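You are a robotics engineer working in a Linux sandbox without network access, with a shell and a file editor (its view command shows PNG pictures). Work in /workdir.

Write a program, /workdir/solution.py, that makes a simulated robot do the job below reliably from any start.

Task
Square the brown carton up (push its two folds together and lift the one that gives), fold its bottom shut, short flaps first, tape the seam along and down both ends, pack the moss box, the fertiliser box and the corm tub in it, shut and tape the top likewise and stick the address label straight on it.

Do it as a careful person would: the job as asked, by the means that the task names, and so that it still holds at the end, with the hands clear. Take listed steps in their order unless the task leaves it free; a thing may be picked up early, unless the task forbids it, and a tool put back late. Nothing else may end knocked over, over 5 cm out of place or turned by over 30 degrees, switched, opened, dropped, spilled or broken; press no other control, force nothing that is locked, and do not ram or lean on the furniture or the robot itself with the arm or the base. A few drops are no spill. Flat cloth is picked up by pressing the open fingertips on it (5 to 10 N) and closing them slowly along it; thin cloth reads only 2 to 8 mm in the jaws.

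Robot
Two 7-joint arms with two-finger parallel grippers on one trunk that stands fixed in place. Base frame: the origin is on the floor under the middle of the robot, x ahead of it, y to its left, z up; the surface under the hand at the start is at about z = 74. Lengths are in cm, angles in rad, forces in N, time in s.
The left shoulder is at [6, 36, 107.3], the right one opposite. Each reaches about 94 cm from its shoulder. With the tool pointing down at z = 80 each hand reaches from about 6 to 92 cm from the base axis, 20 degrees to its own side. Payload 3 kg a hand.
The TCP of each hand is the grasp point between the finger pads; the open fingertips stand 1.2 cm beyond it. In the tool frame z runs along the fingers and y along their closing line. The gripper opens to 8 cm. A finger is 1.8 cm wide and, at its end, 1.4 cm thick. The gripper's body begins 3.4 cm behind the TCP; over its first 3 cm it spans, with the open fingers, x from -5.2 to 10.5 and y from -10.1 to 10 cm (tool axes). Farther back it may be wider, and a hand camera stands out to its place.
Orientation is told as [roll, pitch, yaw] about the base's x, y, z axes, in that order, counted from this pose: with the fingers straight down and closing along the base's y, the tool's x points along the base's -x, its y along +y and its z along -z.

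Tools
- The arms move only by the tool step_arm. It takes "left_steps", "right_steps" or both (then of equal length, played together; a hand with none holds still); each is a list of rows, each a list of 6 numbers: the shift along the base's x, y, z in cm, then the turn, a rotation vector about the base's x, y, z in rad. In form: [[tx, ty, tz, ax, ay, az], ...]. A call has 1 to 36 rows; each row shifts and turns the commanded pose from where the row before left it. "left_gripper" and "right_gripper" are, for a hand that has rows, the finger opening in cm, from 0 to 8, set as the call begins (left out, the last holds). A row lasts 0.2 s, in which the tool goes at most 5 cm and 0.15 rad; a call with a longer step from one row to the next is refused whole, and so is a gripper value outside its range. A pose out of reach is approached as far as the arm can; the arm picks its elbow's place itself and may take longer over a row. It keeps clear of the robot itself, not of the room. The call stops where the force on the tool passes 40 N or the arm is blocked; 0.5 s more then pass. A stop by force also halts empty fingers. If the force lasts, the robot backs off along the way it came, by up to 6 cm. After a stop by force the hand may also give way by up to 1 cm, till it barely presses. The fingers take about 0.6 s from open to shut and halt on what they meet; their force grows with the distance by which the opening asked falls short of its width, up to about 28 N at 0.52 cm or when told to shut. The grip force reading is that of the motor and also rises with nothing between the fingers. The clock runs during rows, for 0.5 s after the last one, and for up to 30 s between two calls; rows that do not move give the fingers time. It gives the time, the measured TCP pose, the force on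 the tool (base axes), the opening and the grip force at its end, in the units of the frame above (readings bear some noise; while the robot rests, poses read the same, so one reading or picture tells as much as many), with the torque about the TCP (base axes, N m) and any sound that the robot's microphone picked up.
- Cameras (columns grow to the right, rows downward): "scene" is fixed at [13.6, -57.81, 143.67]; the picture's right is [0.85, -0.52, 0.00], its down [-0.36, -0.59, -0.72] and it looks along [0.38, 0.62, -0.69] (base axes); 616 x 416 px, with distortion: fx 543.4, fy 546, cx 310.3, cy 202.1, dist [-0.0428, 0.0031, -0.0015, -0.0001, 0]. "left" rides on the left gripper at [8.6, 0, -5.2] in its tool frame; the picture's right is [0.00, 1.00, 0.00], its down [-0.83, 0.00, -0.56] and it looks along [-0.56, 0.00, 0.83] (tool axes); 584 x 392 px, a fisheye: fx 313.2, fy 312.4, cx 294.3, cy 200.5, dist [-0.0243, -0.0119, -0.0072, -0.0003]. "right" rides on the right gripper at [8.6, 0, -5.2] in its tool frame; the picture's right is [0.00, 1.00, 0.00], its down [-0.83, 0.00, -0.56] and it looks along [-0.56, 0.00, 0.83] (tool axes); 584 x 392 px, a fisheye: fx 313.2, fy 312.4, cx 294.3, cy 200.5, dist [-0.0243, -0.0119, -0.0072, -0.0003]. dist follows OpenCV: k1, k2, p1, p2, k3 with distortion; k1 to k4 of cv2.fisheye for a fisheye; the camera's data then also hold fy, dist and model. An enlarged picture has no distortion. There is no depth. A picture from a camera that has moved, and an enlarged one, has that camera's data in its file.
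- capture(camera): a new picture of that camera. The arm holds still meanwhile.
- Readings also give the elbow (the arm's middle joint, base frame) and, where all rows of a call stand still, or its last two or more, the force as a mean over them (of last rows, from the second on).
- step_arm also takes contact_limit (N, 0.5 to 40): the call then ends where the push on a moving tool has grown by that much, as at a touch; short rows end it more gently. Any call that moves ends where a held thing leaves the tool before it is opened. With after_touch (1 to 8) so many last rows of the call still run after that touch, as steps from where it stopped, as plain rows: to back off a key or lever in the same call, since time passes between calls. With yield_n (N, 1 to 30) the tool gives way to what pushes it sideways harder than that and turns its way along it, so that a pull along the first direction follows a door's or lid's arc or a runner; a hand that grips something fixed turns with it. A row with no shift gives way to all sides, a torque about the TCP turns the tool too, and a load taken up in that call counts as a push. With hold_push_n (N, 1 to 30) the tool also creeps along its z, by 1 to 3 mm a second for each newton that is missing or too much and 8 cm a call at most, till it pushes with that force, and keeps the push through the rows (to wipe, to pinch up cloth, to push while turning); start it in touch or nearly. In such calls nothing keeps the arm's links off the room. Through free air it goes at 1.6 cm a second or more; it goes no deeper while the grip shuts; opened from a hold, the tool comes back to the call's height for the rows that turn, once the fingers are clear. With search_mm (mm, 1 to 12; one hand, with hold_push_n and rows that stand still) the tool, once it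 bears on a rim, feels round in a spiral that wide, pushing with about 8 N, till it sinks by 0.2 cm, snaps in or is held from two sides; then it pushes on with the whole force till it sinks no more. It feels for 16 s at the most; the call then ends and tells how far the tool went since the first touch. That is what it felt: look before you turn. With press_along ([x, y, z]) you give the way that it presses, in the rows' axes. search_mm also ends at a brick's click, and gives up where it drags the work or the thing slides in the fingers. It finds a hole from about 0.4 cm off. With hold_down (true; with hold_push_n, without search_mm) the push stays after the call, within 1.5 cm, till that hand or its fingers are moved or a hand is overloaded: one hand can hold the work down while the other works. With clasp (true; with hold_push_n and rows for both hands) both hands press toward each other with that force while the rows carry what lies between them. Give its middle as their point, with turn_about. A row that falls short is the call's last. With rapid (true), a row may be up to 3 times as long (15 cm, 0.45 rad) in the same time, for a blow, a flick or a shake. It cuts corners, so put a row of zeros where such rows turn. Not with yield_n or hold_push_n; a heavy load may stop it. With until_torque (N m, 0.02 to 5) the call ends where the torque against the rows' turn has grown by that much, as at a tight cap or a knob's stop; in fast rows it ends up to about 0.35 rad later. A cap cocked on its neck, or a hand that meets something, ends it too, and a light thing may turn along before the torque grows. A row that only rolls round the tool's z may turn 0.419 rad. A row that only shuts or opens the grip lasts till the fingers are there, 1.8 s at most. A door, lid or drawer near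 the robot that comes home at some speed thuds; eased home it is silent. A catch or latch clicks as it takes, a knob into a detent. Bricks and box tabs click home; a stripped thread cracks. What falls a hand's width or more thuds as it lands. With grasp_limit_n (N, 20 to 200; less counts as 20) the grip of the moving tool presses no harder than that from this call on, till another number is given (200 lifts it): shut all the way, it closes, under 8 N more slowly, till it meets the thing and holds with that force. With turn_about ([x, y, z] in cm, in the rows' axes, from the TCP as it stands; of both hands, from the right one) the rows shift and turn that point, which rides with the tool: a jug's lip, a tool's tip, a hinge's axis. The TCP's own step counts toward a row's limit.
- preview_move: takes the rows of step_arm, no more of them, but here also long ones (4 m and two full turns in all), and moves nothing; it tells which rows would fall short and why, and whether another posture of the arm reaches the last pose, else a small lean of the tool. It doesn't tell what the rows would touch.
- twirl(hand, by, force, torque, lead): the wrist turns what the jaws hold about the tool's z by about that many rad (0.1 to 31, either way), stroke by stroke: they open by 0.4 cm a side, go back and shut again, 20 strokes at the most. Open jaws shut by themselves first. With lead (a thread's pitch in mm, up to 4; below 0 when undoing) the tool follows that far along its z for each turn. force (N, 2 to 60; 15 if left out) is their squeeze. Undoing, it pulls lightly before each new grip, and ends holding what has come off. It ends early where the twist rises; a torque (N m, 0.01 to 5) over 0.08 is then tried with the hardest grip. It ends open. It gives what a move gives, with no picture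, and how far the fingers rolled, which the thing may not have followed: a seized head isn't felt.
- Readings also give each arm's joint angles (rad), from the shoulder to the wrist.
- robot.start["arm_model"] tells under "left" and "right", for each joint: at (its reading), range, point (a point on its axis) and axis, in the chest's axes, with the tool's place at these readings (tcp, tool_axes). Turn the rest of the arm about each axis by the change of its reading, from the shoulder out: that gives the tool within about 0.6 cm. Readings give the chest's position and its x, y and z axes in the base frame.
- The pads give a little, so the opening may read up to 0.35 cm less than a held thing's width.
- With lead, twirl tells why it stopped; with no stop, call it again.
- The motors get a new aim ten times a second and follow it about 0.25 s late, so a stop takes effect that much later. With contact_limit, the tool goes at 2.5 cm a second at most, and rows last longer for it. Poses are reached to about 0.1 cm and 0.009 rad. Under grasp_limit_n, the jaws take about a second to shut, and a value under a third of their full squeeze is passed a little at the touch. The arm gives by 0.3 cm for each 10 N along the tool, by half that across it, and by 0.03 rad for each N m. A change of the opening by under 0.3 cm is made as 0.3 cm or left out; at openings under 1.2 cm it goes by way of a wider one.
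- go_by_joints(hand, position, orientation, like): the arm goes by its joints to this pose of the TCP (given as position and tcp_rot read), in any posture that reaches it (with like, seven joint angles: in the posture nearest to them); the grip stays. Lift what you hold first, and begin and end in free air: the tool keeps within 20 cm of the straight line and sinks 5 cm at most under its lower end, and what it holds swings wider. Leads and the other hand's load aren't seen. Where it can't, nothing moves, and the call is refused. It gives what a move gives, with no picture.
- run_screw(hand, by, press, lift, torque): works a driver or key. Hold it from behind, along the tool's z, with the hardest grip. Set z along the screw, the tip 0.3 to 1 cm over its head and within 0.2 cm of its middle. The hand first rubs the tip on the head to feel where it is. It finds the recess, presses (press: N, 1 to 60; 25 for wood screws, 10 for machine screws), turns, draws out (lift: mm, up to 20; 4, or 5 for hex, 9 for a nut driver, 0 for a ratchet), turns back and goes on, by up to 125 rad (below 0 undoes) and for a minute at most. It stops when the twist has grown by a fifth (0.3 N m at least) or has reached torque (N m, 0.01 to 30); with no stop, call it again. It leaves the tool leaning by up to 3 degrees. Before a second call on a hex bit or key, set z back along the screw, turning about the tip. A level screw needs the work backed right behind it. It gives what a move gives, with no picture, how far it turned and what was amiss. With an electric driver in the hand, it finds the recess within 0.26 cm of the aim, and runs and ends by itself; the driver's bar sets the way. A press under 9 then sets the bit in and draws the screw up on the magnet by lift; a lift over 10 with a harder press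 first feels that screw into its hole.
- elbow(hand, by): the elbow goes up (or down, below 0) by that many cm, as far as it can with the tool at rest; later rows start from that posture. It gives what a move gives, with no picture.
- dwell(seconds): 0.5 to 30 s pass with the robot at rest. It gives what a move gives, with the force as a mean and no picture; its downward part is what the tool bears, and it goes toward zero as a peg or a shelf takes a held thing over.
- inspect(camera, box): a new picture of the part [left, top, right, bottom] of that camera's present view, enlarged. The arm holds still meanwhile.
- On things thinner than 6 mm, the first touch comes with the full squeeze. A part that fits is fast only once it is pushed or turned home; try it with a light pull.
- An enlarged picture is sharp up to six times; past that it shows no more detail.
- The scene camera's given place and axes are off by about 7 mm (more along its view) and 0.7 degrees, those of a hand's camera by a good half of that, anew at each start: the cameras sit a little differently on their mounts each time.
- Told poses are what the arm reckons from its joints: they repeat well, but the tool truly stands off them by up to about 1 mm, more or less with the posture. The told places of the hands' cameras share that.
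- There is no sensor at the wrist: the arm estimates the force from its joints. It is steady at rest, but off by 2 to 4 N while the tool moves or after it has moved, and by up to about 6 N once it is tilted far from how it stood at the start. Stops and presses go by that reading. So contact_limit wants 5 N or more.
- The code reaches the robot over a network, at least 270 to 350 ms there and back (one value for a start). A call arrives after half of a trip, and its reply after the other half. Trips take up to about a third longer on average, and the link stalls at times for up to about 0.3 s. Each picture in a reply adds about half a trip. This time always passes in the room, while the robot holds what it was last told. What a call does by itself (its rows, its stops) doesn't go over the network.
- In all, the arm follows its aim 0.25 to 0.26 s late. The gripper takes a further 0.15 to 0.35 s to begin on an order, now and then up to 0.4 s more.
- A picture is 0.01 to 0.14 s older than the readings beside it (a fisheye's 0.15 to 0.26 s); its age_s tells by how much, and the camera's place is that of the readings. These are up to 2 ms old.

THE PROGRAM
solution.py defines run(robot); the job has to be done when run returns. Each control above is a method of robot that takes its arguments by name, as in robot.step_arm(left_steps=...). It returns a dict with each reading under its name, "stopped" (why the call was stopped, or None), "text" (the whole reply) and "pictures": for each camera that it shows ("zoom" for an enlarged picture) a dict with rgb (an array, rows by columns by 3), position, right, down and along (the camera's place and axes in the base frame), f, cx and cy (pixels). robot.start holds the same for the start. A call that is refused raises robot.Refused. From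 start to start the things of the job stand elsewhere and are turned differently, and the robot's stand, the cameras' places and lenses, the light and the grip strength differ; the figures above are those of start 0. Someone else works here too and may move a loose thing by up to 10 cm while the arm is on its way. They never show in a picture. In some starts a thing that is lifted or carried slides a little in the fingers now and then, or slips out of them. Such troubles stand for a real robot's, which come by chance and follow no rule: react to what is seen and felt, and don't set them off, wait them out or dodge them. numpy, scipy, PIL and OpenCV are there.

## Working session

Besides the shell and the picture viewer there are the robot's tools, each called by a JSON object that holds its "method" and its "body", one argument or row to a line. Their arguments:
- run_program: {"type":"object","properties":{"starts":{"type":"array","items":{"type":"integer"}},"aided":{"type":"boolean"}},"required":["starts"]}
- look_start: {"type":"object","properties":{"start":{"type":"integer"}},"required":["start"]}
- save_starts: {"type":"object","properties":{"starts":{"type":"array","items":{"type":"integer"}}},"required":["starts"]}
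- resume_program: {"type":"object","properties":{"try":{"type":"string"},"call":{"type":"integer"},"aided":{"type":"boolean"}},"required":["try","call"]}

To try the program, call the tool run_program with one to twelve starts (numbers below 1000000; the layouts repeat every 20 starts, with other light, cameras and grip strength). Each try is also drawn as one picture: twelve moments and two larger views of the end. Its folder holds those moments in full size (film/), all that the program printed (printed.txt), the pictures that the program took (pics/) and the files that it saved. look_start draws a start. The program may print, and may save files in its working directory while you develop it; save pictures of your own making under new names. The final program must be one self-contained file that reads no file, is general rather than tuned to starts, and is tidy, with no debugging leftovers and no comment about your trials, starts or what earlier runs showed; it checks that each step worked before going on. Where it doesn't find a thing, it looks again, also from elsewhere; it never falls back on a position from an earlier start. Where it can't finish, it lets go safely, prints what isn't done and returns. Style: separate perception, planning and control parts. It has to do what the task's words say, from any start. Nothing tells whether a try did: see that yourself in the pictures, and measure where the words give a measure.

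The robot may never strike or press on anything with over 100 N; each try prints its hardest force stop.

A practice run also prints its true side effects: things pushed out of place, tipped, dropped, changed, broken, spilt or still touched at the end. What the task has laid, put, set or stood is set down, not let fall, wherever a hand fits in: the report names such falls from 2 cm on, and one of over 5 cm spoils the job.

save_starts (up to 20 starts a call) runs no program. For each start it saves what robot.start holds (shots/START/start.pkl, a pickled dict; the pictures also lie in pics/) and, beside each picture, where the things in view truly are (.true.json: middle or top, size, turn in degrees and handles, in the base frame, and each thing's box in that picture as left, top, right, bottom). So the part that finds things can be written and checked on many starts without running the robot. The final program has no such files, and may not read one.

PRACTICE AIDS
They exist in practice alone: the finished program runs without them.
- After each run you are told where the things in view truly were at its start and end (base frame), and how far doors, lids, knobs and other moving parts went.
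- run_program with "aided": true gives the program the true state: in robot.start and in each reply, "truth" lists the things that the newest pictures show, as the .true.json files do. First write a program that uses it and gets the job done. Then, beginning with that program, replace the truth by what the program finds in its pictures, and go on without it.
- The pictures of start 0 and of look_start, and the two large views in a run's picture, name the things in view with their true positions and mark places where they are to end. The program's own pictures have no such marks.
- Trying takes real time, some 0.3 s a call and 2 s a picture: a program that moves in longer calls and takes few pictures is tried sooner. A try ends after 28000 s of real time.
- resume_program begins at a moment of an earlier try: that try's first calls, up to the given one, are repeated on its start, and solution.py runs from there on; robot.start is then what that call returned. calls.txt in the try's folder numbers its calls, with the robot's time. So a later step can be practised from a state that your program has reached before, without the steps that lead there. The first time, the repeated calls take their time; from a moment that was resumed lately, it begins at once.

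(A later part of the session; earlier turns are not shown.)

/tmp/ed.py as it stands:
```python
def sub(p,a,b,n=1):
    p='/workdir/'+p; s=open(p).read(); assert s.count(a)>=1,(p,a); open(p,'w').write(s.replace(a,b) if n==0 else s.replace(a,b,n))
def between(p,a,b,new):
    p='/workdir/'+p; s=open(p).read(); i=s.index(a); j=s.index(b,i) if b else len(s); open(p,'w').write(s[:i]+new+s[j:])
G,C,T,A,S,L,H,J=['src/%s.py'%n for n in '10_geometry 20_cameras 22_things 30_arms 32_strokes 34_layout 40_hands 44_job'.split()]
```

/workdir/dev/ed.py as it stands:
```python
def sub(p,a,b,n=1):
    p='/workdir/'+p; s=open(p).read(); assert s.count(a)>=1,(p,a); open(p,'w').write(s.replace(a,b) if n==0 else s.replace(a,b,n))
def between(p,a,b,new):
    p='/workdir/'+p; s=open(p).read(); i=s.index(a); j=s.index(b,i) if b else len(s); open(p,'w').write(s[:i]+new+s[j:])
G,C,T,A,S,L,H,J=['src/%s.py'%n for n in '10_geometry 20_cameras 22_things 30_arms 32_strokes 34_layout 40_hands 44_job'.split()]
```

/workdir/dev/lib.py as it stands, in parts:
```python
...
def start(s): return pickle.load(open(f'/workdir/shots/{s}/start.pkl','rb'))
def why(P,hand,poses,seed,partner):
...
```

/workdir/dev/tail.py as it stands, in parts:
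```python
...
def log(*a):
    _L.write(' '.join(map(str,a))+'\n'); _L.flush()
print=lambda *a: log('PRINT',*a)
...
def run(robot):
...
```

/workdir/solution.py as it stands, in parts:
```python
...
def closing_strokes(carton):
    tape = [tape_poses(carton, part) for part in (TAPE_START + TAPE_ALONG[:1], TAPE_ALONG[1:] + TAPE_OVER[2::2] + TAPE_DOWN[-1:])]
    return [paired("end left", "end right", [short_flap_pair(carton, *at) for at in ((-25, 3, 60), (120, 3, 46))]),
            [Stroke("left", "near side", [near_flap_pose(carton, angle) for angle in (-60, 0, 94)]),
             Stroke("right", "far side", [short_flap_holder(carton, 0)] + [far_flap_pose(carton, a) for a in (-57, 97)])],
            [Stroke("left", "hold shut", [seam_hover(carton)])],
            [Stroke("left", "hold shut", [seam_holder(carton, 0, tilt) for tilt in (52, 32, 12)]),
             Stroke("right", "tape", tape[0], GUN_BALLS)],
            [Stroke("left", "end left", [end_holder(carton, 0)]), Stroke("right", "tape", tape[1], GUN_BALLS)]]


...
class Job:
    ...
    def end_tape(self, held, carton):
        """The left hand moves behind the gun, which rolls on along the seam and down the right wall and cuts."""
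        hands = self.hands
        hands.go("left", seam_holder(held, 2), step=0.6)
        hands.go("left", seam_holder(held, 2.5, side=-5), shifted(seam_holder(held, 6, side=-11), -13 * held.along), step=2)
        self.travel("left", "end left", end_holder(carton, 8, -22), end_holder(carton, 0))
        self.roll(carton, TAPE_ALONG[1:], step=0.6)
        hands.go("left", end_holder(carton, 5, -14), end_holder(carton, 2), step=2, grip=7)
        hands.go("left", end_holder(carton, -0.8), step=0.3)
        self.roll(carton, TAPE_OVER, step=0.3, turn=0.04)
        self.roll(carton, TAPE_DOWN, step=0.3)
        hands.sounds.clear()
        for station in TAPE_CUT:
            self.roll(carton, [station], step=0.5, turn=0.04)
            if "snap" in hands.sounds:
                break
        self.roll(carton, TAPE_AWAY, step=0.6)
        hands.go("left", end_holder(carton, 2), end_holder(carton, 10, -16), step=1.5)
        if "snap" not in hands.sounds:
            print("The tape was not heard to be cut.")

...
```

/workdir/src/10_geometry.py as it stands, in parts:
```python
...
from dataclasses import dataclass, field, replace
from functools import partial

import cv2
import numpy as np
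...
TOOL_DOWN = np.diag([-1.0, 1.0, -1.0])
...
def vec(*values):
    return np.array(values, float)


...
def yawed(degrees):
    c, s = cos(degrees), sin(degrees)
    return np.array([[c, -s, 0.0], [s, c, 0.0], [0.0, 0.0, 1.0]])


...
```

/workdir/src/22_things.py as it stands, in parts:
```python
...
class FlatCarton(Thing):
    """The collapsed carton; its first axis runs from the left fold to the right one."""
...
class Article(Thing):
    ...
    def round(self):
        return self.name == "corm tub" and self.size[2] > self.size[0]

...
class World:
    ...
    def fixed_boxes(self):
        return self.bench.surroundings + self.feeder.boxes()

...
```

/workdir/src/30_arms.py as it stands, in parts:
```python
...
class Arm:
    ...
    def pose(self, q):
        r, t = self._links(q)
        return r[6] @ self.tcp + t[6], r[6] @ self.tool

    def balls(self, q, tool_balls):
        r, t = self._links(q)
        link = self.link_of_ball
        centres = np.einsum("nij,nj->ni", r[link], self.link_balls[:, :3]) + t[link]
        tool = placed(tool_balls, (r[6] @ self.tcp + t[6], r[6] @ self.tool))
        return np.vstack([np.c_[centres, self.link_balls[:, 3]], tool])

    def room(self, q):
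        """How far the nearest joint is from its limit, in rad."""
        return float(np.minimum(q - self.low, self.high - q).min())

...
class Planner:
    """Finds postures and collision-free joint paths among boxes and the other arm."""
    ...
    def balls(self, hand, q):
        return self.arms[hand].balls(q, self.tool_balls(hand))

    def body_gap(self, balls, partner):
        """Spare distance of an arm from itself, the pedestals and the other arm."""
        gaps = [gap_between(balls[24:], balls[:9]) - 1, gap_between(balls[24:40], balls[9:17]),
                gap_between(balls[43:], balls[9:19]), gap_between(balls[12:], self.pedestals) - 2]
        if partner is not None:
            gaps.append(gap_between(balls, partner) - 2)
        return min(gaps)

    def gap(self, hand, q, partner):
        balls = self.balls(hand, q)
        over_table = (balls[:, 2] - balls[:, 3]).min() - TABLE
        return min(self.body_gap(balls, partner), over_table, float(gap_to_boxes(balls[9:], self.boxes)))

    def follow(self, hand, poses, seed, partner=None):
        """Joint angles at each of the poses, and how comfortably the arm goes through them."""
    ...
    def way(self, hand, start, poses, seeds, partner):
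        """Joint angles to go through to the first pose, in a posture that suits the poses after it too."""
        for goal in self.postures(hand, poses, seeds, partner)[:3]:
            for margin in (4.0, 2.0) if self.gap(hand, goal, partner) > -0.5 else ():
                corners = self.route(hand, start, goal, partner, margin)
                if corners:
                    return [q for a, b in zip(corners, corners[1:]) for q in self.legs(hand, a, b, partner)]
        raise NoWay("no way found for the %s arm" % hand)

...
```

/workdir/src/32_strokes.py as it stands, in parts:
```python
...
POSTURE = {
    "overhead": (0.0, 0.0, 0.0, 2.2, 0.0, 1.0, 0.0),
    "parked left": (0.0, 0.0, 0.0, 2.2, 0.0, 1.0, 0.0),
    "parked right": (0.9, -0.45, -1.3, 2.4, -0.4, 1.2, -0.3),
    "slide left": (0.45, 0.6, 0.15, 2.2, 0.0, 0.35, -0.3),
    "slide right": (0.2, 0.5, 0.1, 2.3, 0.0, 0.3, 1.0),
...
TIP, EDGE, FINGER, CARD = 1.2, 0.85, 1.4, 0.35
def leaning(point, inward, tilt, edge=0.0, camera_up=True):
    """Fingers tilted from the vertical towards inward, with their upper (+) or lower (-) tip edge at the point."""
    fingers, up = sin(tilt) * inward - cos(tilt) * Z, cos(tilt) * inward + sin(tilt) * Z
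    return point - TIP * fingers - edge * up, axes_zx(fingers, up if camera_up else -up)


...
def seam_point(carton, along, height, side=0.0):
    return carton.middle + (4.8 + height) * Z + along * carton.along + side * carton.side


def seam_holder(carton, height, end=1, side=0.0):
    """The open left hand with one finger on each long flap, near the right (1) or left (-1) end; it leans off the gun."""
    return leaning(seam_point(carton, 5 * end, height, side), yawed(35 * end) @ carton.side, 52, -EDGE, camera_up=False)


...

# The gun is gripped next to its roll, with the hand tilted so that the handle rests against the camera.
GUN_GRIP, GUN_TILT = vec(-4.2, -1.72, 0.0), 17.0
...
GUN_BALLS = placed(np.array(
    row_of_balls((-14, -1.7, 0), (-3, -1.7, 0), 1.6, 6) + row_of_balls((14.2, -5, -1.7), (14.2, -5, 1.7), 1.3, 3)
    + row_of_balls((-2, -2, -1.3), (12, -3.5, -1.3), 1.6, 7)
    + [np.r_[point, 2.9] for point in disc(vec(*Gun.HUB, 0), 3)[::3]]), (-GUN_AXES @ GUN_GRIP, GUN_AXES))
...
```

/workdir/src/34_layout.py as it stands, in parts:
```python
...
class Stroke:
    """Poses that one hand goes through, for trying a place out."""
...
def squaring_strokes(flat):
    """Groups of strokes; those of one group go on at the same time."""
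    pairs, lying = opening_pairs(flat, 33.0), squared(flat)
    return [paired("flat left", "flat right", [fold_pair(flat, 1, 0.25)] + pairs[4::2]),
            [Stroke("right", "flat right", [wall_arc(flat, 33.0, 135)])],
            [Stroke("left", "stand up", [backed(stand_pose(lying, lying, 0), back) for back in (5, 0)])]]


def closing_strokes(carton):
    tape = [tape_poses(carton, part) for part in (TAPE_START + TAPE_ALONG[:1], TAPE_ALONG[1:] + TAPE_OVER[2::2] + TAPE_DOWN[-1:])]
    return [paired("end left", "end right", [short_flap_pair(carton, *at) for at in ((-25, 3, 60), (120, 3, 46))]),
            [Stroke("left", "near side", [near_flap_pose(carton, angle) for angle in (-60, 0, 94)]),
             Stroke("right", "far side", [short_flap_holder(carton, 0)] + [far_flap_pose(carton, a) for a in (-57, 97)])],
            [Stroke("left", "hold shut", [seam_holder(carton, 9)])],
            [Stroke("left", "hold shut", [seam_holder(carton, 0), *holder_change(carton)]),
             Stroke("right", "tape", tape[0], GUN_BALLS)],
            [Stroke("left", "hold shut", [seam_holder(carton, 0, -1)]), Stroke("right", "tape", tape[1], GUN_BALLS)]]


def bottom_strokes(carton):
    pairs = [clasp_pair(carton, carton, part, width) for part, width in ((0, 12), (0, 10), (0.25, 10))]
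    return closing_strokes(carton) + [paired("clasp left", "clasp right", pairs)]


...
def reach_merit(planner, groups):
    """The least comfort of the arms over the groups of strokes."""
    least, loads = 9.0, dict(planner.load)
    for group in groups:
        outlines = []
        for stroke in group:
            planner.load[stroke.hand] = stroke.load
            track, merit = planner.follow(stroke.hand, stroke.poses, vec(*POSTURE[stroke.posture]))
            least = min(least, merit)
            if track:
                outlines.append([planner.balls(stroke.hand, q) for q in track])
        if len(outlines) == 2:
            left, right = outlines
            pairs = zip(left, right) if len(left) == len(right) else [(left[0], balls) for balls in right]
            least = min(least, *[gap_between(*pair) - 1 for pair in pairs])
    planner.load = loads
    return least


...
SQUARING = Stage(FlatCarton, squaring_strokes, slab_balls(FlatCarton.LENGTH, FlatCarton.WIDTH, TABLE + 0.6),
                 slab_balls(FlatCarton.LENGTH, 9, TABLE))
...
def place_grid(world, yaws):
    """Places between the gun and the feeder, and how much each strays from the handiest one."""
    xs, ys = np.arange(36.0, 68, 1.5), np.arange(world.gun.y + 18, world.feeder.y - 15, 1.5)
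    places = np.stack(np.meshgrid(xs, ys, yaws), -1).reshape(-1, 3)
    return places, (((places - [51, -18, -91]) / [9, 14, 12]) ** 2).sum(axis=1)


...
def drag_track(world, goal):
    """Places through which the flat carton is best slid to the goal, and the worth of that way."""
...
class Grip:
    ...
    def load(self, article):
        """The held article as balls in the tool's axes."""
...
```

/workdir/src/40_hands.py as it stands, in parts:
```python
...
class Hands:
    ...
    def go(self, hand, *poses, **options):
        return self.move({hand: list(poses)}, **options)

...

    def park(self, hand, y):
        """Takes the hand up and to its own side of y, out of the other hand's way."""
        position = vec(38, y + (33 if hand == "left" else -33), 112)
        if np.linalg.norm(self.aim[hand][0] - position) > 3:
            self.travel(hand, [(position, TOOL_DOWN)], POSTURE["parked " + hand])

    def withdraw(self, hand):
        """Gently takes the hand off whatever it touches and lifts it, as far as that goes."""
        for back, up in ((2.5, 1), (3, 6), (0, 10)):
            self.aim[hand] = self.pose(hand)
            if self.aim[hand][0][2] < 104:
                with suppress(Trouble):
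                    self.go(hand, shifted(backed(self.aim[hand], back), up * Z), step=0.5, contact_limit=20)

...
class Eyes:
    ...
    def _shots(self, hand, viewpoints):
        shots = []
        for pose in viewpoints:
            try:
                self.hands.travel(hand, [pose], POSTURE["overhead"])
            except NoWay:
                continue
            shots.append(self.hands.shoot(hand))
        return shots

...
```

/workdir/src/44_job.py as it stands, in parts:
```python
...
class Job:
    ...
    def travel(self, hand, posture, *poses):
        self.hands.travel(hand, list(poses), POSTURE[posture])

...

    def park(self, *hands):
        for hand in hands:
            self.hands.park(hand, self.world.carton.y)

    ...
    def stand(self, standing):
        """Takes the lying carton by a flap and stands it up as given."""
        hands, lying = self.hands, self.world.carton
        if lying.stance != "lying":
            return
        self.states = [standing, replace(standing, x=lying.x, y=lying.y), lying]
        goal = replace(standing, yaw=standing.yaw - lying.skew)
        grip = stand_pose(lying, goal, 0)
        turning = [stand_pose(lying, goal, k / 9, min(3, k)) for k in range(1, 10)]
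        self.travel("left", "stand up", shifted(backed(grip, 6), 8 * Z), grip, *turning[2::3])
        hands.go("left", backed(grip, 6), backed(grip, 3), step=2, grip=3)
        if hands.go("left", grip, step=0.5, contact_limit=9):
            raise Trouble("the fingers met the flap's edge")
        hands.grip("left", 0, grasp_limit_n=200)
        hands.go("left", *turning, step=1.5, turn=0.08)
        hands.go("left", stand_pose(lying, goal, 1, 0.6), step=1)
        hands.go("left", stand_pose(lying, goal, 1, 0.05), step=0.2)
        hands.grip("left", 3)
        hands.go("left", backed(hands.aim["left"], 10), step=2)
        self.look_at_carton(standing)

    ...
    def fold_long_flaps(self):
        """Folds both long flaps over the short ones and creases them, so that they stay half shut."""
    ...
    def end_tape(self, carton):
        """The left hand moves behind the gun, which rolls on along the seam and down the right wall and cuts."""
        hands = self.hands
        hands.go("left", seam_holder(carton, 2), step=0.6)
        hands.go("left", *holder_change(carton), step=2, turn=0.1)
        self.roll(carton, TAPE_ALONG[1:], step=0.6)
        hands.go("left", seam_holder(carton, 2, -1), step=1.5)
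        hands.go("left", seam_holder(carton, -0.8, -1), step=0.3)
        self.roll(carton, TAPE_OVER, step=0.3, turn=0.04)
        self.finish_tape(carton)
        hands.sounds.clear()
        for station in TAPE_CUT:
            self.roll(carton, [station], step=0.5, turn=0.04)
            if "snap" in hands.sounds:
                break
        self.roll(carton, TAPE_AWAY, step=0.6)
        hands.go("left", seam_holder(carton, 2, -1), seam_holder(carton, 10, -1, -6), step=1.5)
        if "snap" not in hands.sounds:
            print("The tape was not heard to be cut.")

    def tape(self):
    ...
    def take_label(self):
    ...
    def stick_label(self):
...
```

View /tmp/a.png

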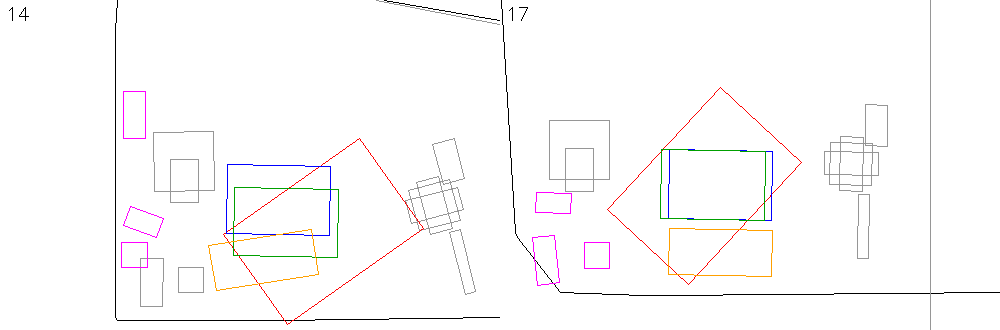

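```bash
cd /workdir; python3 - <<'EOF'
exec(open('/workdir/dev/ed.py').read())
sub(S,'''    "parked left": (0.0, 0.0, 0.0, 2.2, 0.0, 1.0, 0.0),
    "parked right": (0.9, -0.45, -1.3, 2.4, -0.4, 1.2, -0.3),
''','''    "shoulder turned away": (1.5, -0.45, -1.9, 2.4, -0.45, 1.1, -0.3),
''')
sub(H,'POSTURE["parked " + hand]','POSTURE["overhead"]')
sub(J,'''        self.travel("left", "stand up"''','''        self.travel("right", "shoulder turned away", hands.aim["right"])
        self.travel("left", "stand up"''')
between(S,'def seam_holder','# The gun is gripped','''def seam_holder(carton, height, along=5.0, side=0.0):
    """The open left hand with one finger on each long flap, aslant so that the gun can pass."""
    return leaning(seam_point(carton, along, height, side), yawed(35) @ carton.side, 52, -EDGE, camera_up=False)


def holder_change(carton):
    """The left hand's way from the right end to where it waits beside the left end."""
    return [seam_holder(carton, *at) for at in ((2.5, 5, -4), (5, -1, -9.5), (5, -5, -9.5))]


''')
sub(J,'''        hands.go("left", *holder_change(carton), step=2, turn=0.1)''','''        hands.go("left", *holder_change(carton), step=2)''')
sub(J,'seam_holder(carton, 2, -1)','seam_holder(carton, 2, -5)',0)
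sub(J,'seam_holder(carton, -0.8, -1)','seam_holder(carton, -0.8, -5)')
sub(J,'seam_holder(carton, 10, -1, -6)','seam_holder(carton, 10, -5, -3)')
between(L,'            [Stroke("left", "hold shut", [seam_holder(carton, 9','\n\ndef bottom_strokes','''            [Stroke("left", "hold shut", [seam_holder(carton, 0)]), Stroke("right", "tape", tape[0], GUN_BALLS)],
            [Stroke("left", "hold shut", holder_change(carton)), Stroke("right", "tape", tape[0][-1:], GUN_BALLS)],
            [Stroke("left", "hold shut", [seam_holder(carton, 0, -5)]), Stroke("right", "tape", tape[1], GUN_BALLS)]]
''')
sub(L,'else [(left[0], balls) for balls in right]','else product(left, right)')
sub(G,'from functools import partial\n','from functools import partial\nfrom itertools import product\n')
EOF
OMP_NUM_THREADS=1 python3 dev/fake.py 2>&1 | sed 's/fold_long_flaps.arms40-44 1.2@...//; s/take_label.fixedl 0.4@... stick_label.arms48-48 -1.7@...//' | cut -c1-420
```

```text
0:[ 51. -14. -91.] [ 42. -14. -91.] [ 51. -14. -91.] [ 44. -14. -86.] calls 474 robot 1115s cpu 14s  end_tape/arms24-64 -1.6@482 end_tape/arms32-64 -4.3@483 put_gun_back/fixedr 1.5@429 
1:[ 50. -20. -91.] [ 51. -20. -91.] [ 51. -20. -91.] [ 48. -26. -91.] FAIL fold the bottom's long flaps: NoWay('no way found for the left arm') @[('fold_long_flaps', 369), ('travel', 28), ('travel', 94), ('way', 211)]
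   goal [ 35.94 -19.48  98.92] start gap 12.6
   q[ 1.04  0.36  0.3   2.05 -1.58  1.22 -0.8 ] body -1.4 boxes [49. 39. 41. 41. 34. 39. 40. 39. 49. 10. 10. 10.  6. 19. 20. 20. 18. 26. 29. 38. 29.] merit -1.4

   q[ 1.05  0.36  0.3   2.05 -1.58  1.22 -0.8 ] body -1.4 boxes [49. 39. 41. 41. 34. 39. 40. 39. 49. 10. 10. 10.  6. 19. 20. 20. 18. 26. 29. 38. 29.] merit -1.4
 calls 128 robot 274s cpu 13s 
2:[ 48. -14. -91.] [  52.  -16. -101.] [ 46. -14. -96.] [ 42. -14. -86.] calls 493 robot 1157s cpu 24s  end_tape/arms24-64 -1.6@482 end_tape/arms32-64 -4.3@483 take/rooml 0.6@111 take_gun/roomr 0.6@423 
8:[ 50. -11. -91.] [ 48.  -9. -81.] [ 50.  -9. -91.] [ 46.  -9. -91.] calls 488 robot 1142s cpu 21s slide/roomr 1.4@178  end_tape/arms24-64 -1.6@482 end_tape/arms32-64 -4.3@483 
13:[ 51. -19. -86.] [ 51. -19. -86.] [ 51. -21. -91.] [ 51. -21. -86.] FAIL fold the bottom's long flaps: NoWay('no way found for the left arm') @[('fold_long_flaps', 369), ('travel', 28), ('travel', 94), ('way', 211)]
   goal [ 37.48 -19.98  98.92] start gap 12.6
   q[ 1.04  0.41  0.3   1.97 -1.53  1.28 -0.82] body -1.9 boxes [50. 37. 38. 38. 35. 35. 35. 35. 44. 10. 10. 10.  6. 19. 20. 20. 18. 26. 30. 32. 38.] merit -1.9

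   q[ 0.63  0.52  0.78  1.97 -1.68  1.47 -0.83] body -1.9 boxes [50. 37. 38. 38. 35. 35. 35. 35. 44. 10. 10. 10.  6. 19. 20. 20. 18. 26. 30. 32. 38.] merit -1.9
 calls 128 robot 274s cpu 17s 
14:[ 48. -21. -91.] [ 36. -18. -81.] [ 44. -22. -91.] [ 36. -18. -76.] FAIL stand it bottom up: NoWay('no way found for the left arm') @[('stand_on_flaps', 251), ('stand', 238), ('travel', 28), ('travel', 94)]
   goal [ 20.08 -15.43  93.85] start gap 12.7
   q[ 0.95  0.45  0.71  2.08 -1.22  1.54 -0.61] body -4.4 boxes [49. 42. 32. 30. 38. 37. 36. 36. 46. 11.  7. 16. 19.  6. 19. 26. 26. 19. 31. 46. 27.] merit -4.4
 calls 108 robot 225s cpu 15s slide/fixedr 0.2@184 slide/roomr 1.2@186
17:[ 50.  -9. -96.] [ 38.  -9. -91.] [ 50.  -8. -91.] [ 40. -11. -96.] calls 472 robot 1111s cpu 17s fold_long_flaps/arms40-20 1.5@373  end_tape/arms24-64 -1.6@482 end_tape/arms32-64 -4.3@483 take/rooml 0.5@111 take/fixedl 0.6@120 
19:[ 51. -15. -91.] [ 45. -10. -86.] [ 51. -15. -91.] [ 44. -15. -96.] calls 490 robot 1151s cpu 19s  end_tape/arms24-64 -1.6@482 end_tape/arms32-64 -4.3@483 take/fixedl 0.7@114 
```

```bash
cd /workdir; cat > /tmp/t5.py <<'EOF'
exec(open('/workdir/dev/lib.py').read())
P=Planner(start(14)); W=pickle.load(open('/tmp/w14.pkl','rb')); P.boxes=W.fixed_boxes()
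b=P.balls('left',vec(0.95,0.45,0.71,2.08,-1.22,1.54,-0.61)); print(b[[19,23,40]]); why(P,'left',[P.arms['left'].pose(vec(0.95,0.45,0.71,2.08,-1.22,1.54,-0.61))],(0.95,0.45,0.71,2.08,-1.22,1.54,-0.61),None)
print(W.carton,W.gun,W.feeder)
places,stray=place_grid(W,np.arange(-106.0,-60,5)); room=SQUARING.room(W,places)
for k in np.argsort(-room)[:60:4]:
    f=FlatCarton(*places[k]); print(places[k],'%.1f'%room[k],[round(reach_merit(P,[g]),1) for g in squaring_strokes(f)],round(drag_track(W,places[k])[1],1))
EOF
python3 /tmp/t5.py
```

```text
[[  5.   -13.91 110.25   5.3 ]
 [  2.66 -19.63 103.99   5.2 ]
 [  1.82 -19.84 104.5    4.8 ]]
    [ 0.95  0.45  0.71  2.08 -1.22  1.54 -0.61] room 0.96 33.9(43,8) 15.0(34,16) 8.7(43,18) 3.8(23,9) arms 
FlatCarton(x=np.float64(41.71875), y=np.float64(-29.6875), yaw=np.float64(-54.75)) Gun(x=np.float64(43.55088549792189), y=np.float64(-53.71924337148168), yaw=np.float64(14.4375)) Feeder(x=np.float64(55.75), y=np.float64(-1.875), yaw=np.float64(0.75))
[ 36.   -20.72 -76.  ] 3.1 [1.2, 0.0, -1.3] -1.1
[ 39.   -19.22 -61.  ] 2.7 [1.5, 2.0, -7.9] -1.6
[ 39.   -20.72 -66.  ] 2.6 [2.0, 1.6, -6.9] -1.4
[ 40.5  -22.22 -61.  ] 2.4 [2.4, 2.4, -9.6] -1.6
[ 37.5  -19.22 -71.  ] 2.3 [1.7, 0.9, -2.8] -1.2
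[ 40.5  -20.72 -61.  ] 2.0 [2.1, 2.6, -8.6] -1.6
[ 37.5  -22.22 -71.  ] 1.8 [2.2, 0.7, -5.7] -1.1
[ 39.   -22.22 -66.  ] 1.8 [2.3, 1.4, -8.3] -1.3
[ 39.   -19.22 -66.  ] 1.7 [1.7, 1.7, -5.5] -1.4
[ 37.5  -20.72 -61.  ] 1.5 [1.6, 1.3, -9.5] -1.6
[ 37.5  -23.72 -61.  ] 1.4 [2.3, 1.0, -11.9] -1.7
[ 36.   -23.72 -86.  ] 1.3 [0.3, -99.0, 0.7] -0.9
[ 40.5  -23.72 -66.  ] 1.3 [2.8, 2.0, -9.1] -1.2
[ 37.5  -23.72 -71.  ] 1.2 [2.3, 0.6, -7.2] -1.1
[ 36.   -20.72 -66.  ] 1.1 [1.5, 0.5, -6.8] -1.3
```

```bash
cd /workdir; cat > /tmp/t5.py <<'EOF'
exec(open('/workdir/dev/lib.py').read())
P=Planner(start(14)); arm=P.arms['right']; part=P.balls('left',vec(0.95,0.45,0.71,2.08,-1.22,1.54,-0.61))
for y in(-42,-51,-60):
  for seed in((0,0,0,2.2,0,1,0),(1.5,-0.45,-1.9,2.4,-0.45,1.1,-0.3),(1.5,-0.3,-1.7,2.4,-0.3,1.0,-0.3),(-1.5,0.3,1.3,2.4,-0.3,1.0,-0.3)):
    tr,m=P.follow('right',[(vec(38,y,112),TOOL_DOWN)],vec(*seed)); b=P.balls('right',tr[0])
    d=np.linalg.norm(b[:,None,:3]-part[None,:,:3],axis=2)-b[:,None,3]-part[None,:,3]; print(y,tr[0],'%.1f %.1f'%(m,d.min()),np.unravel_index(d.argmin(),d.shape)[0],b[7,:3])
EOF
python3 /tmp/t5.py
```

```text
-42 [-0.09 -0.75 -0.08  2.61 -0.06  1.27 -0.13] 4.1 -2.0 1 [ -9.47 -35.37 136.03]
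-42 [ 0.51 -0.89 -0.55  2.59 -0.43  1.38  0.23] 4.3 -1.9 1 [ -9.43 -49.65 132.62]
-42 [ 0.57 -0.92 -0.59  2.59 -0.47  1.4   0.27] 4.4 -1.7 1 [ -9.14 -51.23 131.88]
-42 [-2.3   1.09  2.4   2.56 -0.65  1.54  0.46] 4.6 -0.4 0 [ -6.66 -58.54 127.23]
-51 [-0.2  -0.66 -0.2   2.55 -0.13  1.25 -0.32] 4.9 -1.6 1 [ -7.09 -35.09 137.18]
-51 [ 0.42 -0.86 -0.68  2.52 -0.5   1.38  0.04] 5.2 -2.2 1 [ -9.98 -48.7  132.77]
-51 [ 0.47 -0.9  -0.71  2.52 -0.55  1.41  0.08] 5.3 -2.0 1 [-10.02 -50.32 131.87]
-51 [-2.4   1.11  2.29  2.49 -0.74  1.58  0.27] 4.5 -0.9 0 [ -8.92 -58.04 126.19]
-60 [-0.28 -0.52 -0.32  2.43 -0.17  1.21 -0.5 ] 6.3 -1.2 1 [ -3.19 -36.09 138.62]
-60 [ 0.38 -0.77 -0.83  2.4  -0.55  1.36 -0.16] 6.6 -2.3 1 [ -8.56 -48.27 133.81]
-60 [ 0.43 -0.82 -0.86  2.39 -0.6   1.39 -0.12] 6.7 -2.1 1 [ -8.93 -49.82 132.82]
-60 [-2.42  1.11  2.17  2.36 -0.83  1.61  0.09] 4.2 -1.1 0 [ -9.28 -58.35 125.53]
```

```bash
cd /workdir; python3 - <<'EOF'
exec(open('/workdir/dev/ed.py').read())
sub(S,'''    "shoulder turned away": (1.5, -0.45, -1.9, 2.4, -0.45, 1.1, -0.3),
''','''    "parked right": (1.5, 0.0, -1.9, 2.05, 0.0, 1.1, -0.4),
''')
sub(J,'''        self.travel("right", "shoulder turned away", hands.aim["right"])
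''','')
between(H,'    def park(self','    def withdraw','''    def park(self, hand, y):
        """Takes the hand up and to its own side of y; the right shoulder also turns out of the left wrist's way."""
        if hand == "left":
            pose, posture = (vec(38, y + 33, 112), TOOL_DOWN), POSTURE["overhead"]
        else:
            pose, posture = self.planner.arms[hand].pose(POSTURE["parked right"]), POSTURE["parked right"]
        if np.linalg.norm(self.aim[hand][0] - pose[0]) > 3:
            self.travel(hand, [pose], posture)

''')
between(S,'def seam_holder','# The gun is gripped','''def seam_holder(carton, height, along=5.0, side=0.0, turn=35.0):
    """The open left hand with one finger on each long flap, aslant so that the gun can pass."""
    return leaning(seam_point(carton, along, height, side), yawed(turn) @ carton.side, 52, -EDGE, camera_up=False)


def end_holder(carton, height, side=-4.4):
    """The open left hand beside the laid tape."""
    return seam_holder(carton, height, -4.4, side, 10)


def holder_change(carton):
    """The left hand's way from the seam to where it waits for the gun to pass."""
    return [seam_holder(carton, 2.5, 5, -4), seam_holder(carton, 4, -1, -8, 25), end_holder(carton, 4, -8)]


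''')
sub(J,'seam_holder(carton, 2, -5)','end_holder(carton, 2)',0)
sub(J,'seam_holder(carton, -0.8, -5)','end_holder(carton, -0.8)')
sub(J,'seam_holder(carton, 10, -5, -3)','end_holder(carton, 10, -6)')
sub(L,'seam_holder(carton, 0, -5)','end_holder(carton, 0)')
EOF
cat > /tmp/fk <<'EOF'
cd /workdir; OMP_NUM_THREADS=1 python3 dev/fake.py $* 2>&1 | sed 's/fold_long_flaps.arms40-44 1.2@...//; s/take_label.fixedl 0.4@... stick_label.arms48-48 -1.7@...//' | cut -c1-420
EOF
chmod +x /tmp/fk; cp /tmp/fk fk; ./fk; python3 -c "
exec(open('/workdir/dev/lib.py').read())
print(Planner(start(0)).arms['right'].pose(POSTURE['parked right'])[0])"
```

```text
0:[ 50. -14. -91.] [ 42. -14. -91.] [ 51. -14. -91.] [ 44. -14. -86.] calls 479 robot 1128s cpu 12s  put_gun_back/fixedr 1.5@428 
1:[ 50. -20. -91.] [ 51. -20. -91.] [ 51. -20. -91.] [ 48. -26. -91.] calls 500 robot 1179s cpu 14s  
2:[ 48. -14. -91.] [  52.  -16. -101.] [ 46. -14. -96.] [ 42. -14. -86.] calls 508 robot 1201s cpu 18s  take/rooml 0.6@111 
8:[ 50. -11. -96.] [ 48.  -9. -81.] [ 50.  -9. -91.] [ 46.  -9. -91.] calls 499 robot 1173s cpu 19s slide/roomr 1.4@178  
13:[ 51. -19. -86.] [ 51. -19. -86.] [ 52. -21. -91.] [ 51. -21. -86.] calls 495 robot 1164s cpu 17s  take/fixedl 1.5@112 
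14:[ 48. -21. -91.] [ 36. -18. -81.] [  45.  -25. -101.] [ 36. -18. -76.] FAIL tape the top: NoWay('no way found for the right arm') @[('tape', 503), ('start_tape', 453), ('travel', 28), ('travel', 94)]
   goal [ 47.87 -10.45 109.14] start gap 0.9
   q[0.13 0.49 0.18 1.55 0.61 2.21 0.47] body 1.4 boxes [20. 49.  8.  9.  7.] merit 1.2

   q[-0.06  0.51  0.42  1.56  0.56  2.16  0.54] body 1.0 boxes [20. 49.  8.  9.  7.] merit 0.9
 calls 472 robot 1124s cpu 21s slide/fixedr 0.2@184 slide/roomr 1.2@186  put_gun_back/fixedr 1.4@428 stand/IKl -9.0@246
17:[ 50. -11. -96.] [ 38.  -9. -91.] [ 50.  -8. -91.] [ 40. -11. -96.] calls 482 robot 1140s cpu 15s  take/rooml 0.5@111 take/fixedl 0.6@120 
19:[ 50. -15. -91.] [ 45. -10. -86.] [ 52. -15. -91.] [ 44. -15. -96.] calls 488 robot 1143s cpu 16s  take/fixedl 0.7@114 
[ 56.45 -57.28 107.75]
```

```bash
cd /workdir; python3 - <<'EOF'
exec(open('/workdir/dev/ed.py').read())
sub(A,'''    def gap(self, hand, q, partner):
''','''    def gap(self, hand, q, partner):
        """Room round the arm; its own body is better known than the things, so less counts for more there."""
''')
sub(A,'return min(self.body_gap(balls, partner), over_table','return min(self.body_gap(balls, partner) + 1.7, over_table')
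sub(A,'''            for margin in (4.0, 2.0) if self.gap(hand, goal, partner) > -0.5 else ():''','''            clear = min(self.gap(hand, goal, partner), self.body_gap(self.balls(hand, goal), partner)) > -0.5
            for margin in (4.0, 2.0) if clear else ():''')
EOF
./fk 14 13; STRICT=1 ./build 6
```

```text
14:[ 48. -21. -91.] [ 36. -18. -81.] [  45.  -25. -101.] [ 36. -18. -76.] calls 570 robot 1375s cpu 21s slide/fixedr 0.2@184 slide/roomr 1.2@186  put_gun_back/fixedr 1.4@428 stand/IKl -9.0@246 
13:[ 51. -19. -86.] [ 51. -19. -86.] [ 52. -21. -91.] [ 51. -21. -86.] calls 500 robot 1179s cpu 17s  take/fixedl 1.5@112 
smoke ok
```

```bash
cd /workdir; ./build; cat lg
```

```text
smoke ok
#!/bin/bash
# ./lg run [n] : compact log
cut -c1-175 /workdir/runs/$1/log.txt | grep -v "#.* \(capt\|go_b\)" | grep -v '^  File\|^    \|^CRASH' | sed 's/ step / /; s/stopped in row/row/' | tail -${2:-60}
```

{"method": "run_program", "body": {
  "starts": [5,1],
  "aided": true
}}

```text
start 5: the program ran to its end; ended at 897 s after 387 calls; force stops 0; side effects: none; picture: runs/075_start5/film.png
truly, at the start (base frame, cm): brown carton middle [43.9, -5.7, 74.2], turned -106.0 degrees; moss box middle [47.5, 16.4, 76.0], turned -98.0 degrees; brown carton inside top [40.1, -4.6, 80.8], turned -106.0 degrees; fertiliser box middle [36.7, 20.2, 75.5], turned -136.0 degrees; corm tub middle [35.1, 11.2, 76.6], turned -95.0 degrees; address label middle [57.0, 16.6, 81.5], turned -90.0 degrees; label feeder middle [61.0, 16.6, 77.7], turned -90.0 degrees; brown carton back top flap middle [47.8, -20.4, 75.0], turned to 0.0 degrees (shut 90.0, open 0.0); brown carton front top flap middle [51.5, -8.0, 74.2], turned to 0.0 degrees (shut 90.0,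 open 0.0); brown carton left top flap middle [52.1, -4.5, 74.8], turned to 0.0 degrees (shut 90.0, open 0.0); brown carton back wall middle [40.2, -18.2, 75.0], turned to 178.0 degrees (shut 90.0, open 0.0); brown carton left wall middle [44.9, -2.4, 74.8], turned to 2.0 degrees (shut 90.0, open 0.0); carton leaflet middle [80.1, -15.8, 87.3], turned -94.0 degrees; green tape gun middle [49.9, -36.2, 76.9], turned 3.0 degrees; brown carton back bottom flap middle [32.7, -16.0, 75.0], turned to 0.0 degrees (shut 90.0, open 0.0); brown carton left bottom flap middle [37.7, -0.3, 74.8], turned to 0.0 degrees (shut 90.0, open 0.0)
truly, at the end (base frame, cm): brown carton middle [55.9, -7.4, 78.7], turned -92.0 degrees; moss box middle [49.4, -11.3, 76.7], turned 178.0 degrees; fertiliser box middle [51.0, 15.3, 75.5], turned -163.0 degrees; corm tub middle [62.9, 1.9, 76.6], turned -95.0 degrees; address label middle [57.0, 16.6, 81.5], turned -89.0 degrees; square post middle [56.7, -59.5, 83.2], turned -90.0 degrees; square post middle [63.3, -59.5, 83.2], turned -90.0 degrees; seedling pot middle [48.0, -59.5, 78.0], turned -170.0 degrees; post holder middle [60.0, -59.5, 75.4], turned -90.0 degrees; seedling pot middle [39.5, -59.5, 78.0], turned 170.0 degrees; brown carton left top flap middle [49.5, 2.7, 86.2], turned to 1.0 degrees (shut 90.0, open 0.0); green tape gun middle [49.8, -36.1, 76.9], turned 3.0 degrees; lamp bar middle [60.5, -79.0, 74.7], turned -90.0 degrees; lamp leaflet middle [78.9, -79.0, 87.3], turned -90.0 degrees; lamp base middle [49.5, -79.0, 75.9], turned -90.0 degrees; light module middle [34.6, -65.2, 74.9], turned 90.0 degrees
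truly, parts that move: brown carton back top flap turns from 90 (shut) to 0 (open) degrees: 0 at the start, -98.4 to 3.3 on the way, -56.6 at the end; brown carton front top flap turns from 90 (shut) to 0 (open) degrees: 0 at the start, -102.2 to 14.2 on the way, -59 at the end; brown carton left top flap turns from 90 (shut) to 0 (open) degrees: 0 at the start, -4.4 to 1 on the way, 1 at the end; brown carton back wall turns from 90 (shut) to 0 (open) degrees: 178 at the start, 45.1 to 178 on the way, 92.8 at the end; brown carton left wall turns from 90 (shut) to 0 (open) degrees: 2 at the start, 2 to 134.9 on the way, 87.2 at the end; brown carton back bottom flap turns from 90 (shut) to 0 (open) degrees: 0 at the start, -1.5 to 90.4 on the way, 90 at the end; brown carton left bottom flap turns from 90 (shut) to 0 (open) degrees: 0 at the start, -4.3 to 133.7 on the way, 89.9 at the end; brown carton front bottom flap turns from 90 (shut) to 0 (open) degrees: 0 at the start, -0.3 to 90.4 on the way, 90.2 at the end

start 1: the program ran to its end; ended at 823 s after 355 calls; force stops 0; side effects: none; picture: runs/075_start1/film.png
truly, at the start (base frame, cm): brown carton middle [61.1, -18.2, 74.2], turned -107.0 degrees; moss box middle [57.4, -1.3, 76.0], turned -88.0 degrees; brown carton inside top [57.3, -17.0, 80.8], turned -107.0 degrees; fertiliser box middle [59.2, 9.7, 75.5], turned 144.0 degrees; corm tub middle [46.7, -4.6, 76.6], turned -18.0 degrees; address label middle [70.0, 8.5, 81.5], turned -92.0 degrees; brown carton back bottom flap middle [49.7, -28.2, 75.0], turned to 0.0 degrees (shut 90.0, open 0.0); brown carton back wall middle [57.2, -30.6, 75.0], turned to 178.0 degrees (shut 90.0, open 0.0); label feeder middle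 [74.0, 8.4, 77.7], turned -92.0 degrees; brown carton front bottom flap middle [53.5, -15.8, 74.2], turned to 0.0 degrees (shut 90.0, open 0.0); brown carton back top flap middle [64.7, -32.9, 75.0], turned to 0.0 degrees (shut 90.0, open 0.0); brown carton left bottom flap middle [55.0, -12.6, 74.8], turned to 0.0 degrees (shut 90.0, open 0.0); brown carton left wall middle [62.1, -14.8, 74.8], turned to 2.0 degrees (shut 90.0, open 0.0); brown carton front top flap middle [68.6, -20.5, 74.2], turned to 0.0 degrees (shut 90.0, open 0.0); green tape gun middle [60.5, -52.8, 76.9], turned -8.0 degrees; brown carton left top flap middle [69.3, -17.0, 74.8], turned to 0.0 degrees (shut 90.0, open 0.0)
truly, at the end (base frame, cm): brown carton middle [57.8, -19.4, 78.7], turned -91.0 degrees; moss box middle [57.4, -1.3, 76.0], turned -88.0 degrees; brown carton inside top [51.1, -19.3, 74.8], turned -91.0 degrees; fertiliser box middle [59.2, 9.7, 75.5], turned 144.0 degrees; corm tub middle [47.0, 9.6, 76.6], turned -18.0 degrees; address label middle [70.0, 8.5, 81.5], turned -92.0 degrees; square post middle [66.7, -69.5, 83.2], turned -90.0 degrees; green tape gun middle [60.6, -52.7, 76.9], turned -9.0 degrees; square post middle [73.3, -69.5, 83.2], turned -90.0 degrees; seedling pot middle [58.0, -69.5, 78.0], turned -170.0 degrees; seedling pot middle [49.5, -69.5, 78.0], turned 170.0 degrees; brown carton right top flap middle [51.0, -29.7, 86.2], turned to -0.0 degrees (shut 90.0, open 0.0); brown carton left top flap middle [51.2, -9.3, 86.2], turned to -0.7 degrees (shut 90.0, open 0.0); post holder middle [70.0, -69.5, 75.4], turned -90.0 degrees; light module middle [44.6, -75.2, 74.9], turned 90.0 degrees; brown carton right wall middle [50.9, -29.7,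 78.7], turned to 87.9 degrees (shut 90.0, open 0.0)
truly, parts that move: brown carton back bottom flap turns from 90 (shut) to 0 (open) degrees: 0 at the start, -1.5 to 90.4 on the way, 90 at the end; brown carton back wall turns from 90 (shut) to 0 (open) degrees: 178 at the start, 45.1 to 178 on the way, 92.1 at the end; brown carton front bottom flap turns from 90 (shut) to 0 (open) degrees: 0 at the start, -0.3 to 90.4 on the way, 90.2 at the end; brown carton back top flap turns from 90 (shut) to 0 (open) degrees: 0 at the start, -98.5 to 3.8 on the way, -57 at the end; brown carton left bottom flap turns from 90 (shut) to 0 (open) degrees: 0 at the start, -4.5 to 133.9 on the way, 89.9 at the end; brown carton left wall turns from 90 (shut) to 0 (open) degrees: 2 at the start, 2 to 134.9 on the way, 87.9 at the end; brown carton front top flap turns from 90 (shut) to 0 (open) degrees: 0 at the start, -100.7 to 13.8 on the way, -58.2 at the end; brown carton left top flap turns from 90 (shut) to 0 (open) degrees: 0 at the start, -4.4 to 0 on the way, -0.7 at the end
```

```bash
cd /workdir; cat > sm <<'EOF'
#!/bin/bash
# ./sm run... : summary
for r in "$@"; do for d in /workdir/runs/$r*; do echo "== $(basename $d)"; grep -E "TROUBLE|CRASH|TAPE|MOVED|PRINT|REFUSED|None|Error|PLACES" $d/log.txt | grep -v "MOVED.*packed" | sed 's/PRINT Trouble while trying to/T:/; s/REFUSED go_by_joints it found no way there; nothing moved/REFUSED/' | cut -c1-${W:-170} | uniq; done; done
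EOF
chmod +x sm; ./sm 075; ./lg 075_start5 400 | sed -n '/STEP 5/,/STEP 7/p' | cut -c1-140
```

```text
== 075_start1
  PLACES ['(49.5 -19.8 -91.0)', '(51.0 -19.8 -91.0)', '(51.0 -19.8 -91.0)', '(48.0 -25.8 -91.0)']
  MOVED corm tub (46.7 -4.6 76.6) -> (47.0 9.6 76.6)
  TAPE down 4.0 6.2 off -0.1 0.0 []
  FIT Article moss None v1 ERR 0.12 -0.15 0.5 | z76.0 tilt0
  FIT Article moss None v1 ERR 25.48 2.28 -63.2 | z76.0 tilt0
  FIT Article moss None v1 ERR -13.40 41.51 11.1 | z76.0 tilt0
T: pack the moss box: no way found for the left arm.
PRINT Not done: pack the moss box; pack the fertiliser box; pack the corm tub; fold the top's short flaps; fold the top's long flaps; tape the top; stick the label on.
== 075_start5
  PLACES ['(48.0 -9.2 -96.0)', '(40.5 -4.7 -86.0)', '(49.5 -7.7 -91.0)', '(39.0 -9.2 -86.0)']
  MOVED corm tub (35.1 11.2 76.6) -> (62.9 1.9 76.6)
  REFUSED
  TAPE down 4.2 2.8 off -0.1 -0.2 []
  MOVED moss box (47.5 16.4 76.0) -> (49.3 -11.2 76.7)
T: pack the fertiliser box: a move was stopped: stopped (left hand): the held thing left the tool; the commanded pose is now the measured one.
  MOVED fertiliser box (36.7 20.2 75.5) -> (51.0 15.3 75.5)
T: pack the fertiliser box: the fingers landed on the fertiliser box.
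PRINT Not done: pack the fertiliser box; pack the corm tub; fold the top's short flaps; fold the top's long flaps; tape the top; stick the label on.
STEP 5 fold the bottom's long flaps call 136 t=308
  #139 hold_short_flaps:353 R(51.3 -9.1 94.0) F(-1 1 1) o2.82
  #140 hold_short_flaps:354 R(51.4 -9.1 90.8) F(-0 1 0) o2.82
  #141 hold_short_flaps:355 R(51.4 -9.1 90.8) F(-0 1 1) o4.51
  #142 hold_short_flaps:356 R(51.4 -9.1 89.7) F(-0 0 3) o4.38
  #143 fold_long_flaps:371 L(39.4 -8.3 94.6) F(4 2 2) o5.02
  #144 fold_long_flaps:372 L(45.9 -8.8 91.4) F(4 2 7) o5.02
  #145 fold_long_flaps:373 L(46.0 -8.9 91.1) F(4 2 16) o5.02
  #146 fold_long_flaps:375 R(51.3 -9.1 89.6) F(-0 0 0) o3.01
  #147 fold_long_flaps:376 R(52.6 -9.3 100.1) F(1 1 0) o3.01
  #148 fold_long_flaps:378 R(59.3 -6.8 103.0) F(1 2 -0) o5.02
  #149 fold_long_flaps:379 R(59.4 -6.7 96.0) F(0 1 0) o5.02
  #150 fold_long_flaps:380 R(51.8 -6.2 91.5) F(-1 -0 13) o5.02
  #151 dwel fold_long_flaps:381 L(45.9 -8.9 91.0) F(5 2 15) o5.02 R(51.8 -6.1 91.4) F(-1 0 11) o5.02
  #152 fold_long_flaps:382 L(42.9 -8.6 94.7) F(5 -1 0) o5.02 R(55.5 -6.5 95.8) F(-1 1 1) o5.02
  #153 fold_long_flaps:383 L(39.9 -8.4 101.8) F(5 -2 2) o5.02 R(57.4 -6.7 108.0) F(0 1 1) o5.02
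  FIT Carton  (48.2 -8.8 -94.3 4.1 90.0 90.0 52.9 51.0) v4 ERR -0.12 0.15 0.3 | z85.1 w87 T?,0,6,1 B88,88,53,50
STEP 6 tape the bottom call 164 t=385
  FIT Gun  (50.0 -36.1 3.0) v1 ERR 0.09 0.07 0.0 | z76.9 tilt0
  FIT Gun  (50.2 -36.3 2.6) v1 ERR 0.27 -0.09 -0.4 | z76.9 tilt0
  #169 take_gun:412 R(45.9 -38.1 79.9) F(0 2 1) o4.51
  #170 take_gun:413 R(45.8 -38.1 76.9) F(2 2 1) o4.51
  #171 take_gun:415 R(45.8 -38.1 76.9) F(1 2 3) o2.18
  #172 take_gun:421 R(45.8 -38.1 79.8) F(-0 1 -3) o2.18
  #173 take_gun:422 R(45.8 -38.0 85.8) F(0 0 -4) o2.18
  REFUSED go_by_joints it found no way there; nothing moved
  #174 travel:28 R(52.0 -44.9 112.0) F(1 2 -4) o2.18
  #180 hold_shut:393 L(47.4 -14.1 96.3) F(4 4 3) o8.00
  #181 hold_shut:394 L(47.4 -14.2 92.2) F(4 1 8) o8.00
  #182 hold_shut:395 L(47.4 -14.3 91.3) F(2 1 22) o8.00
  #185 start_tape:454 R(49.2 5.2 104.7) F(-0 1 -4) o2.18
  #186 anchor_tape:441 R(49.1 3.5 104.7) F(-0 1 -5) o2.18
  #187 anchor_tape:443 R(49.1 1.9 107.4) F(2 6 -5) o2.21 rip, rip
  #188 start_tape:457 R(48.9 -0.1 109.6) F(-2 2 6) o2.18 rip, rip
  #189 start_tape:464 R(48.7 -2.6 109.6) F(-0 2 5) o2.18 rip
  #190 end_tape:478 L(47.4 -14.1 93.3) F(2 4 1) o8.00
  #191 end_tape:479 L(40.0 -4.0 95.4) F(2 2 1) o8.00
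  #192 end_tape:480 R(47.8 -17.2 109.6) F(0 1 3) o2.18 rip, rip, rip, rip, rip
  #193 end_tape:481 L(43.7 -4.2 93.4) F(2 2 2) o8.00
  #194 end_tape:482 L(43.7 -4.4 91.2) F(2 1 22) o8.00
  #195 end_tape:483 R(46.9 -27.2 107.4) F(-1 -4 -3) o2.18
  #196 end_tape:483 R(46.3 -35.1 101.0) F(-2 -7 3) o2.18
  #197 end_tape:483 R(46.3 -36.2 99.3) F(-2 -6 2) o2.18
  #198 finish_tape:469 R(46.4 -36.3 98.8) F(-2 -11 7) o2.21
  #199 finish_tape:471 R(46.3 -35.5 94.5) F(-2 1 -4) o2.24 rip
  #200 end_tape:487 R(46.5 -33.2 98.4) F(-0 -0 -5) o2.24
  #201 end_tape:487 R(46.8 -30.6 100.5) F(1 -1 -4) o2.24
  #202 end_tape:487 R(46.9 -28.7 101.7) F(1 -0 -5) o2.24
  #203 end_tape:487 R(47.0 -27.2 102.4) F(-0 -1 -4) o2.24
  #204 end_tape:487 R(47.1 -26.1 102.9) F(0 -2 -5) o2.21
  #205 end_tape:487 R(47.2 -24.8 103.2) F(-0 -1 -6) o2.21
  #206 end_tape:490 R(46.9 -30.3 113.8) F(-0 -0 -6) o2.21 snap
  #207 end_tape:491 L(42.1 -4.1 101.3) F(3 2 1) o8.00
  #215 put_gun_back:427 R(45.9 -38.0 78.5) F(-0 1 -4) o2.18
  #216 put_gun_back:428 R(45.9 -38.0 76.9) F(-1 1 0) o2.18
  #217 put_gun_back:429 R(45.9 -38.0 76.8) F(-2 2 -1) o4.48
  #218 put_gun_back:432 R(45.9 -38.1 85.8) F(-0 1 0) o4.48
  FIT Carton  (48.8 -7.3 -90.5 2.6 90.0 90.0 90.0 90.0) v4 ERR -0.01 0.29 0.0 | z85.1 w87 T?,0,5,0 B90,90,90,90
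  TAPE down 4.2 2.8 off -0.1 -0.2 []
STEP 7 lay the carton down call 232 t=554
```

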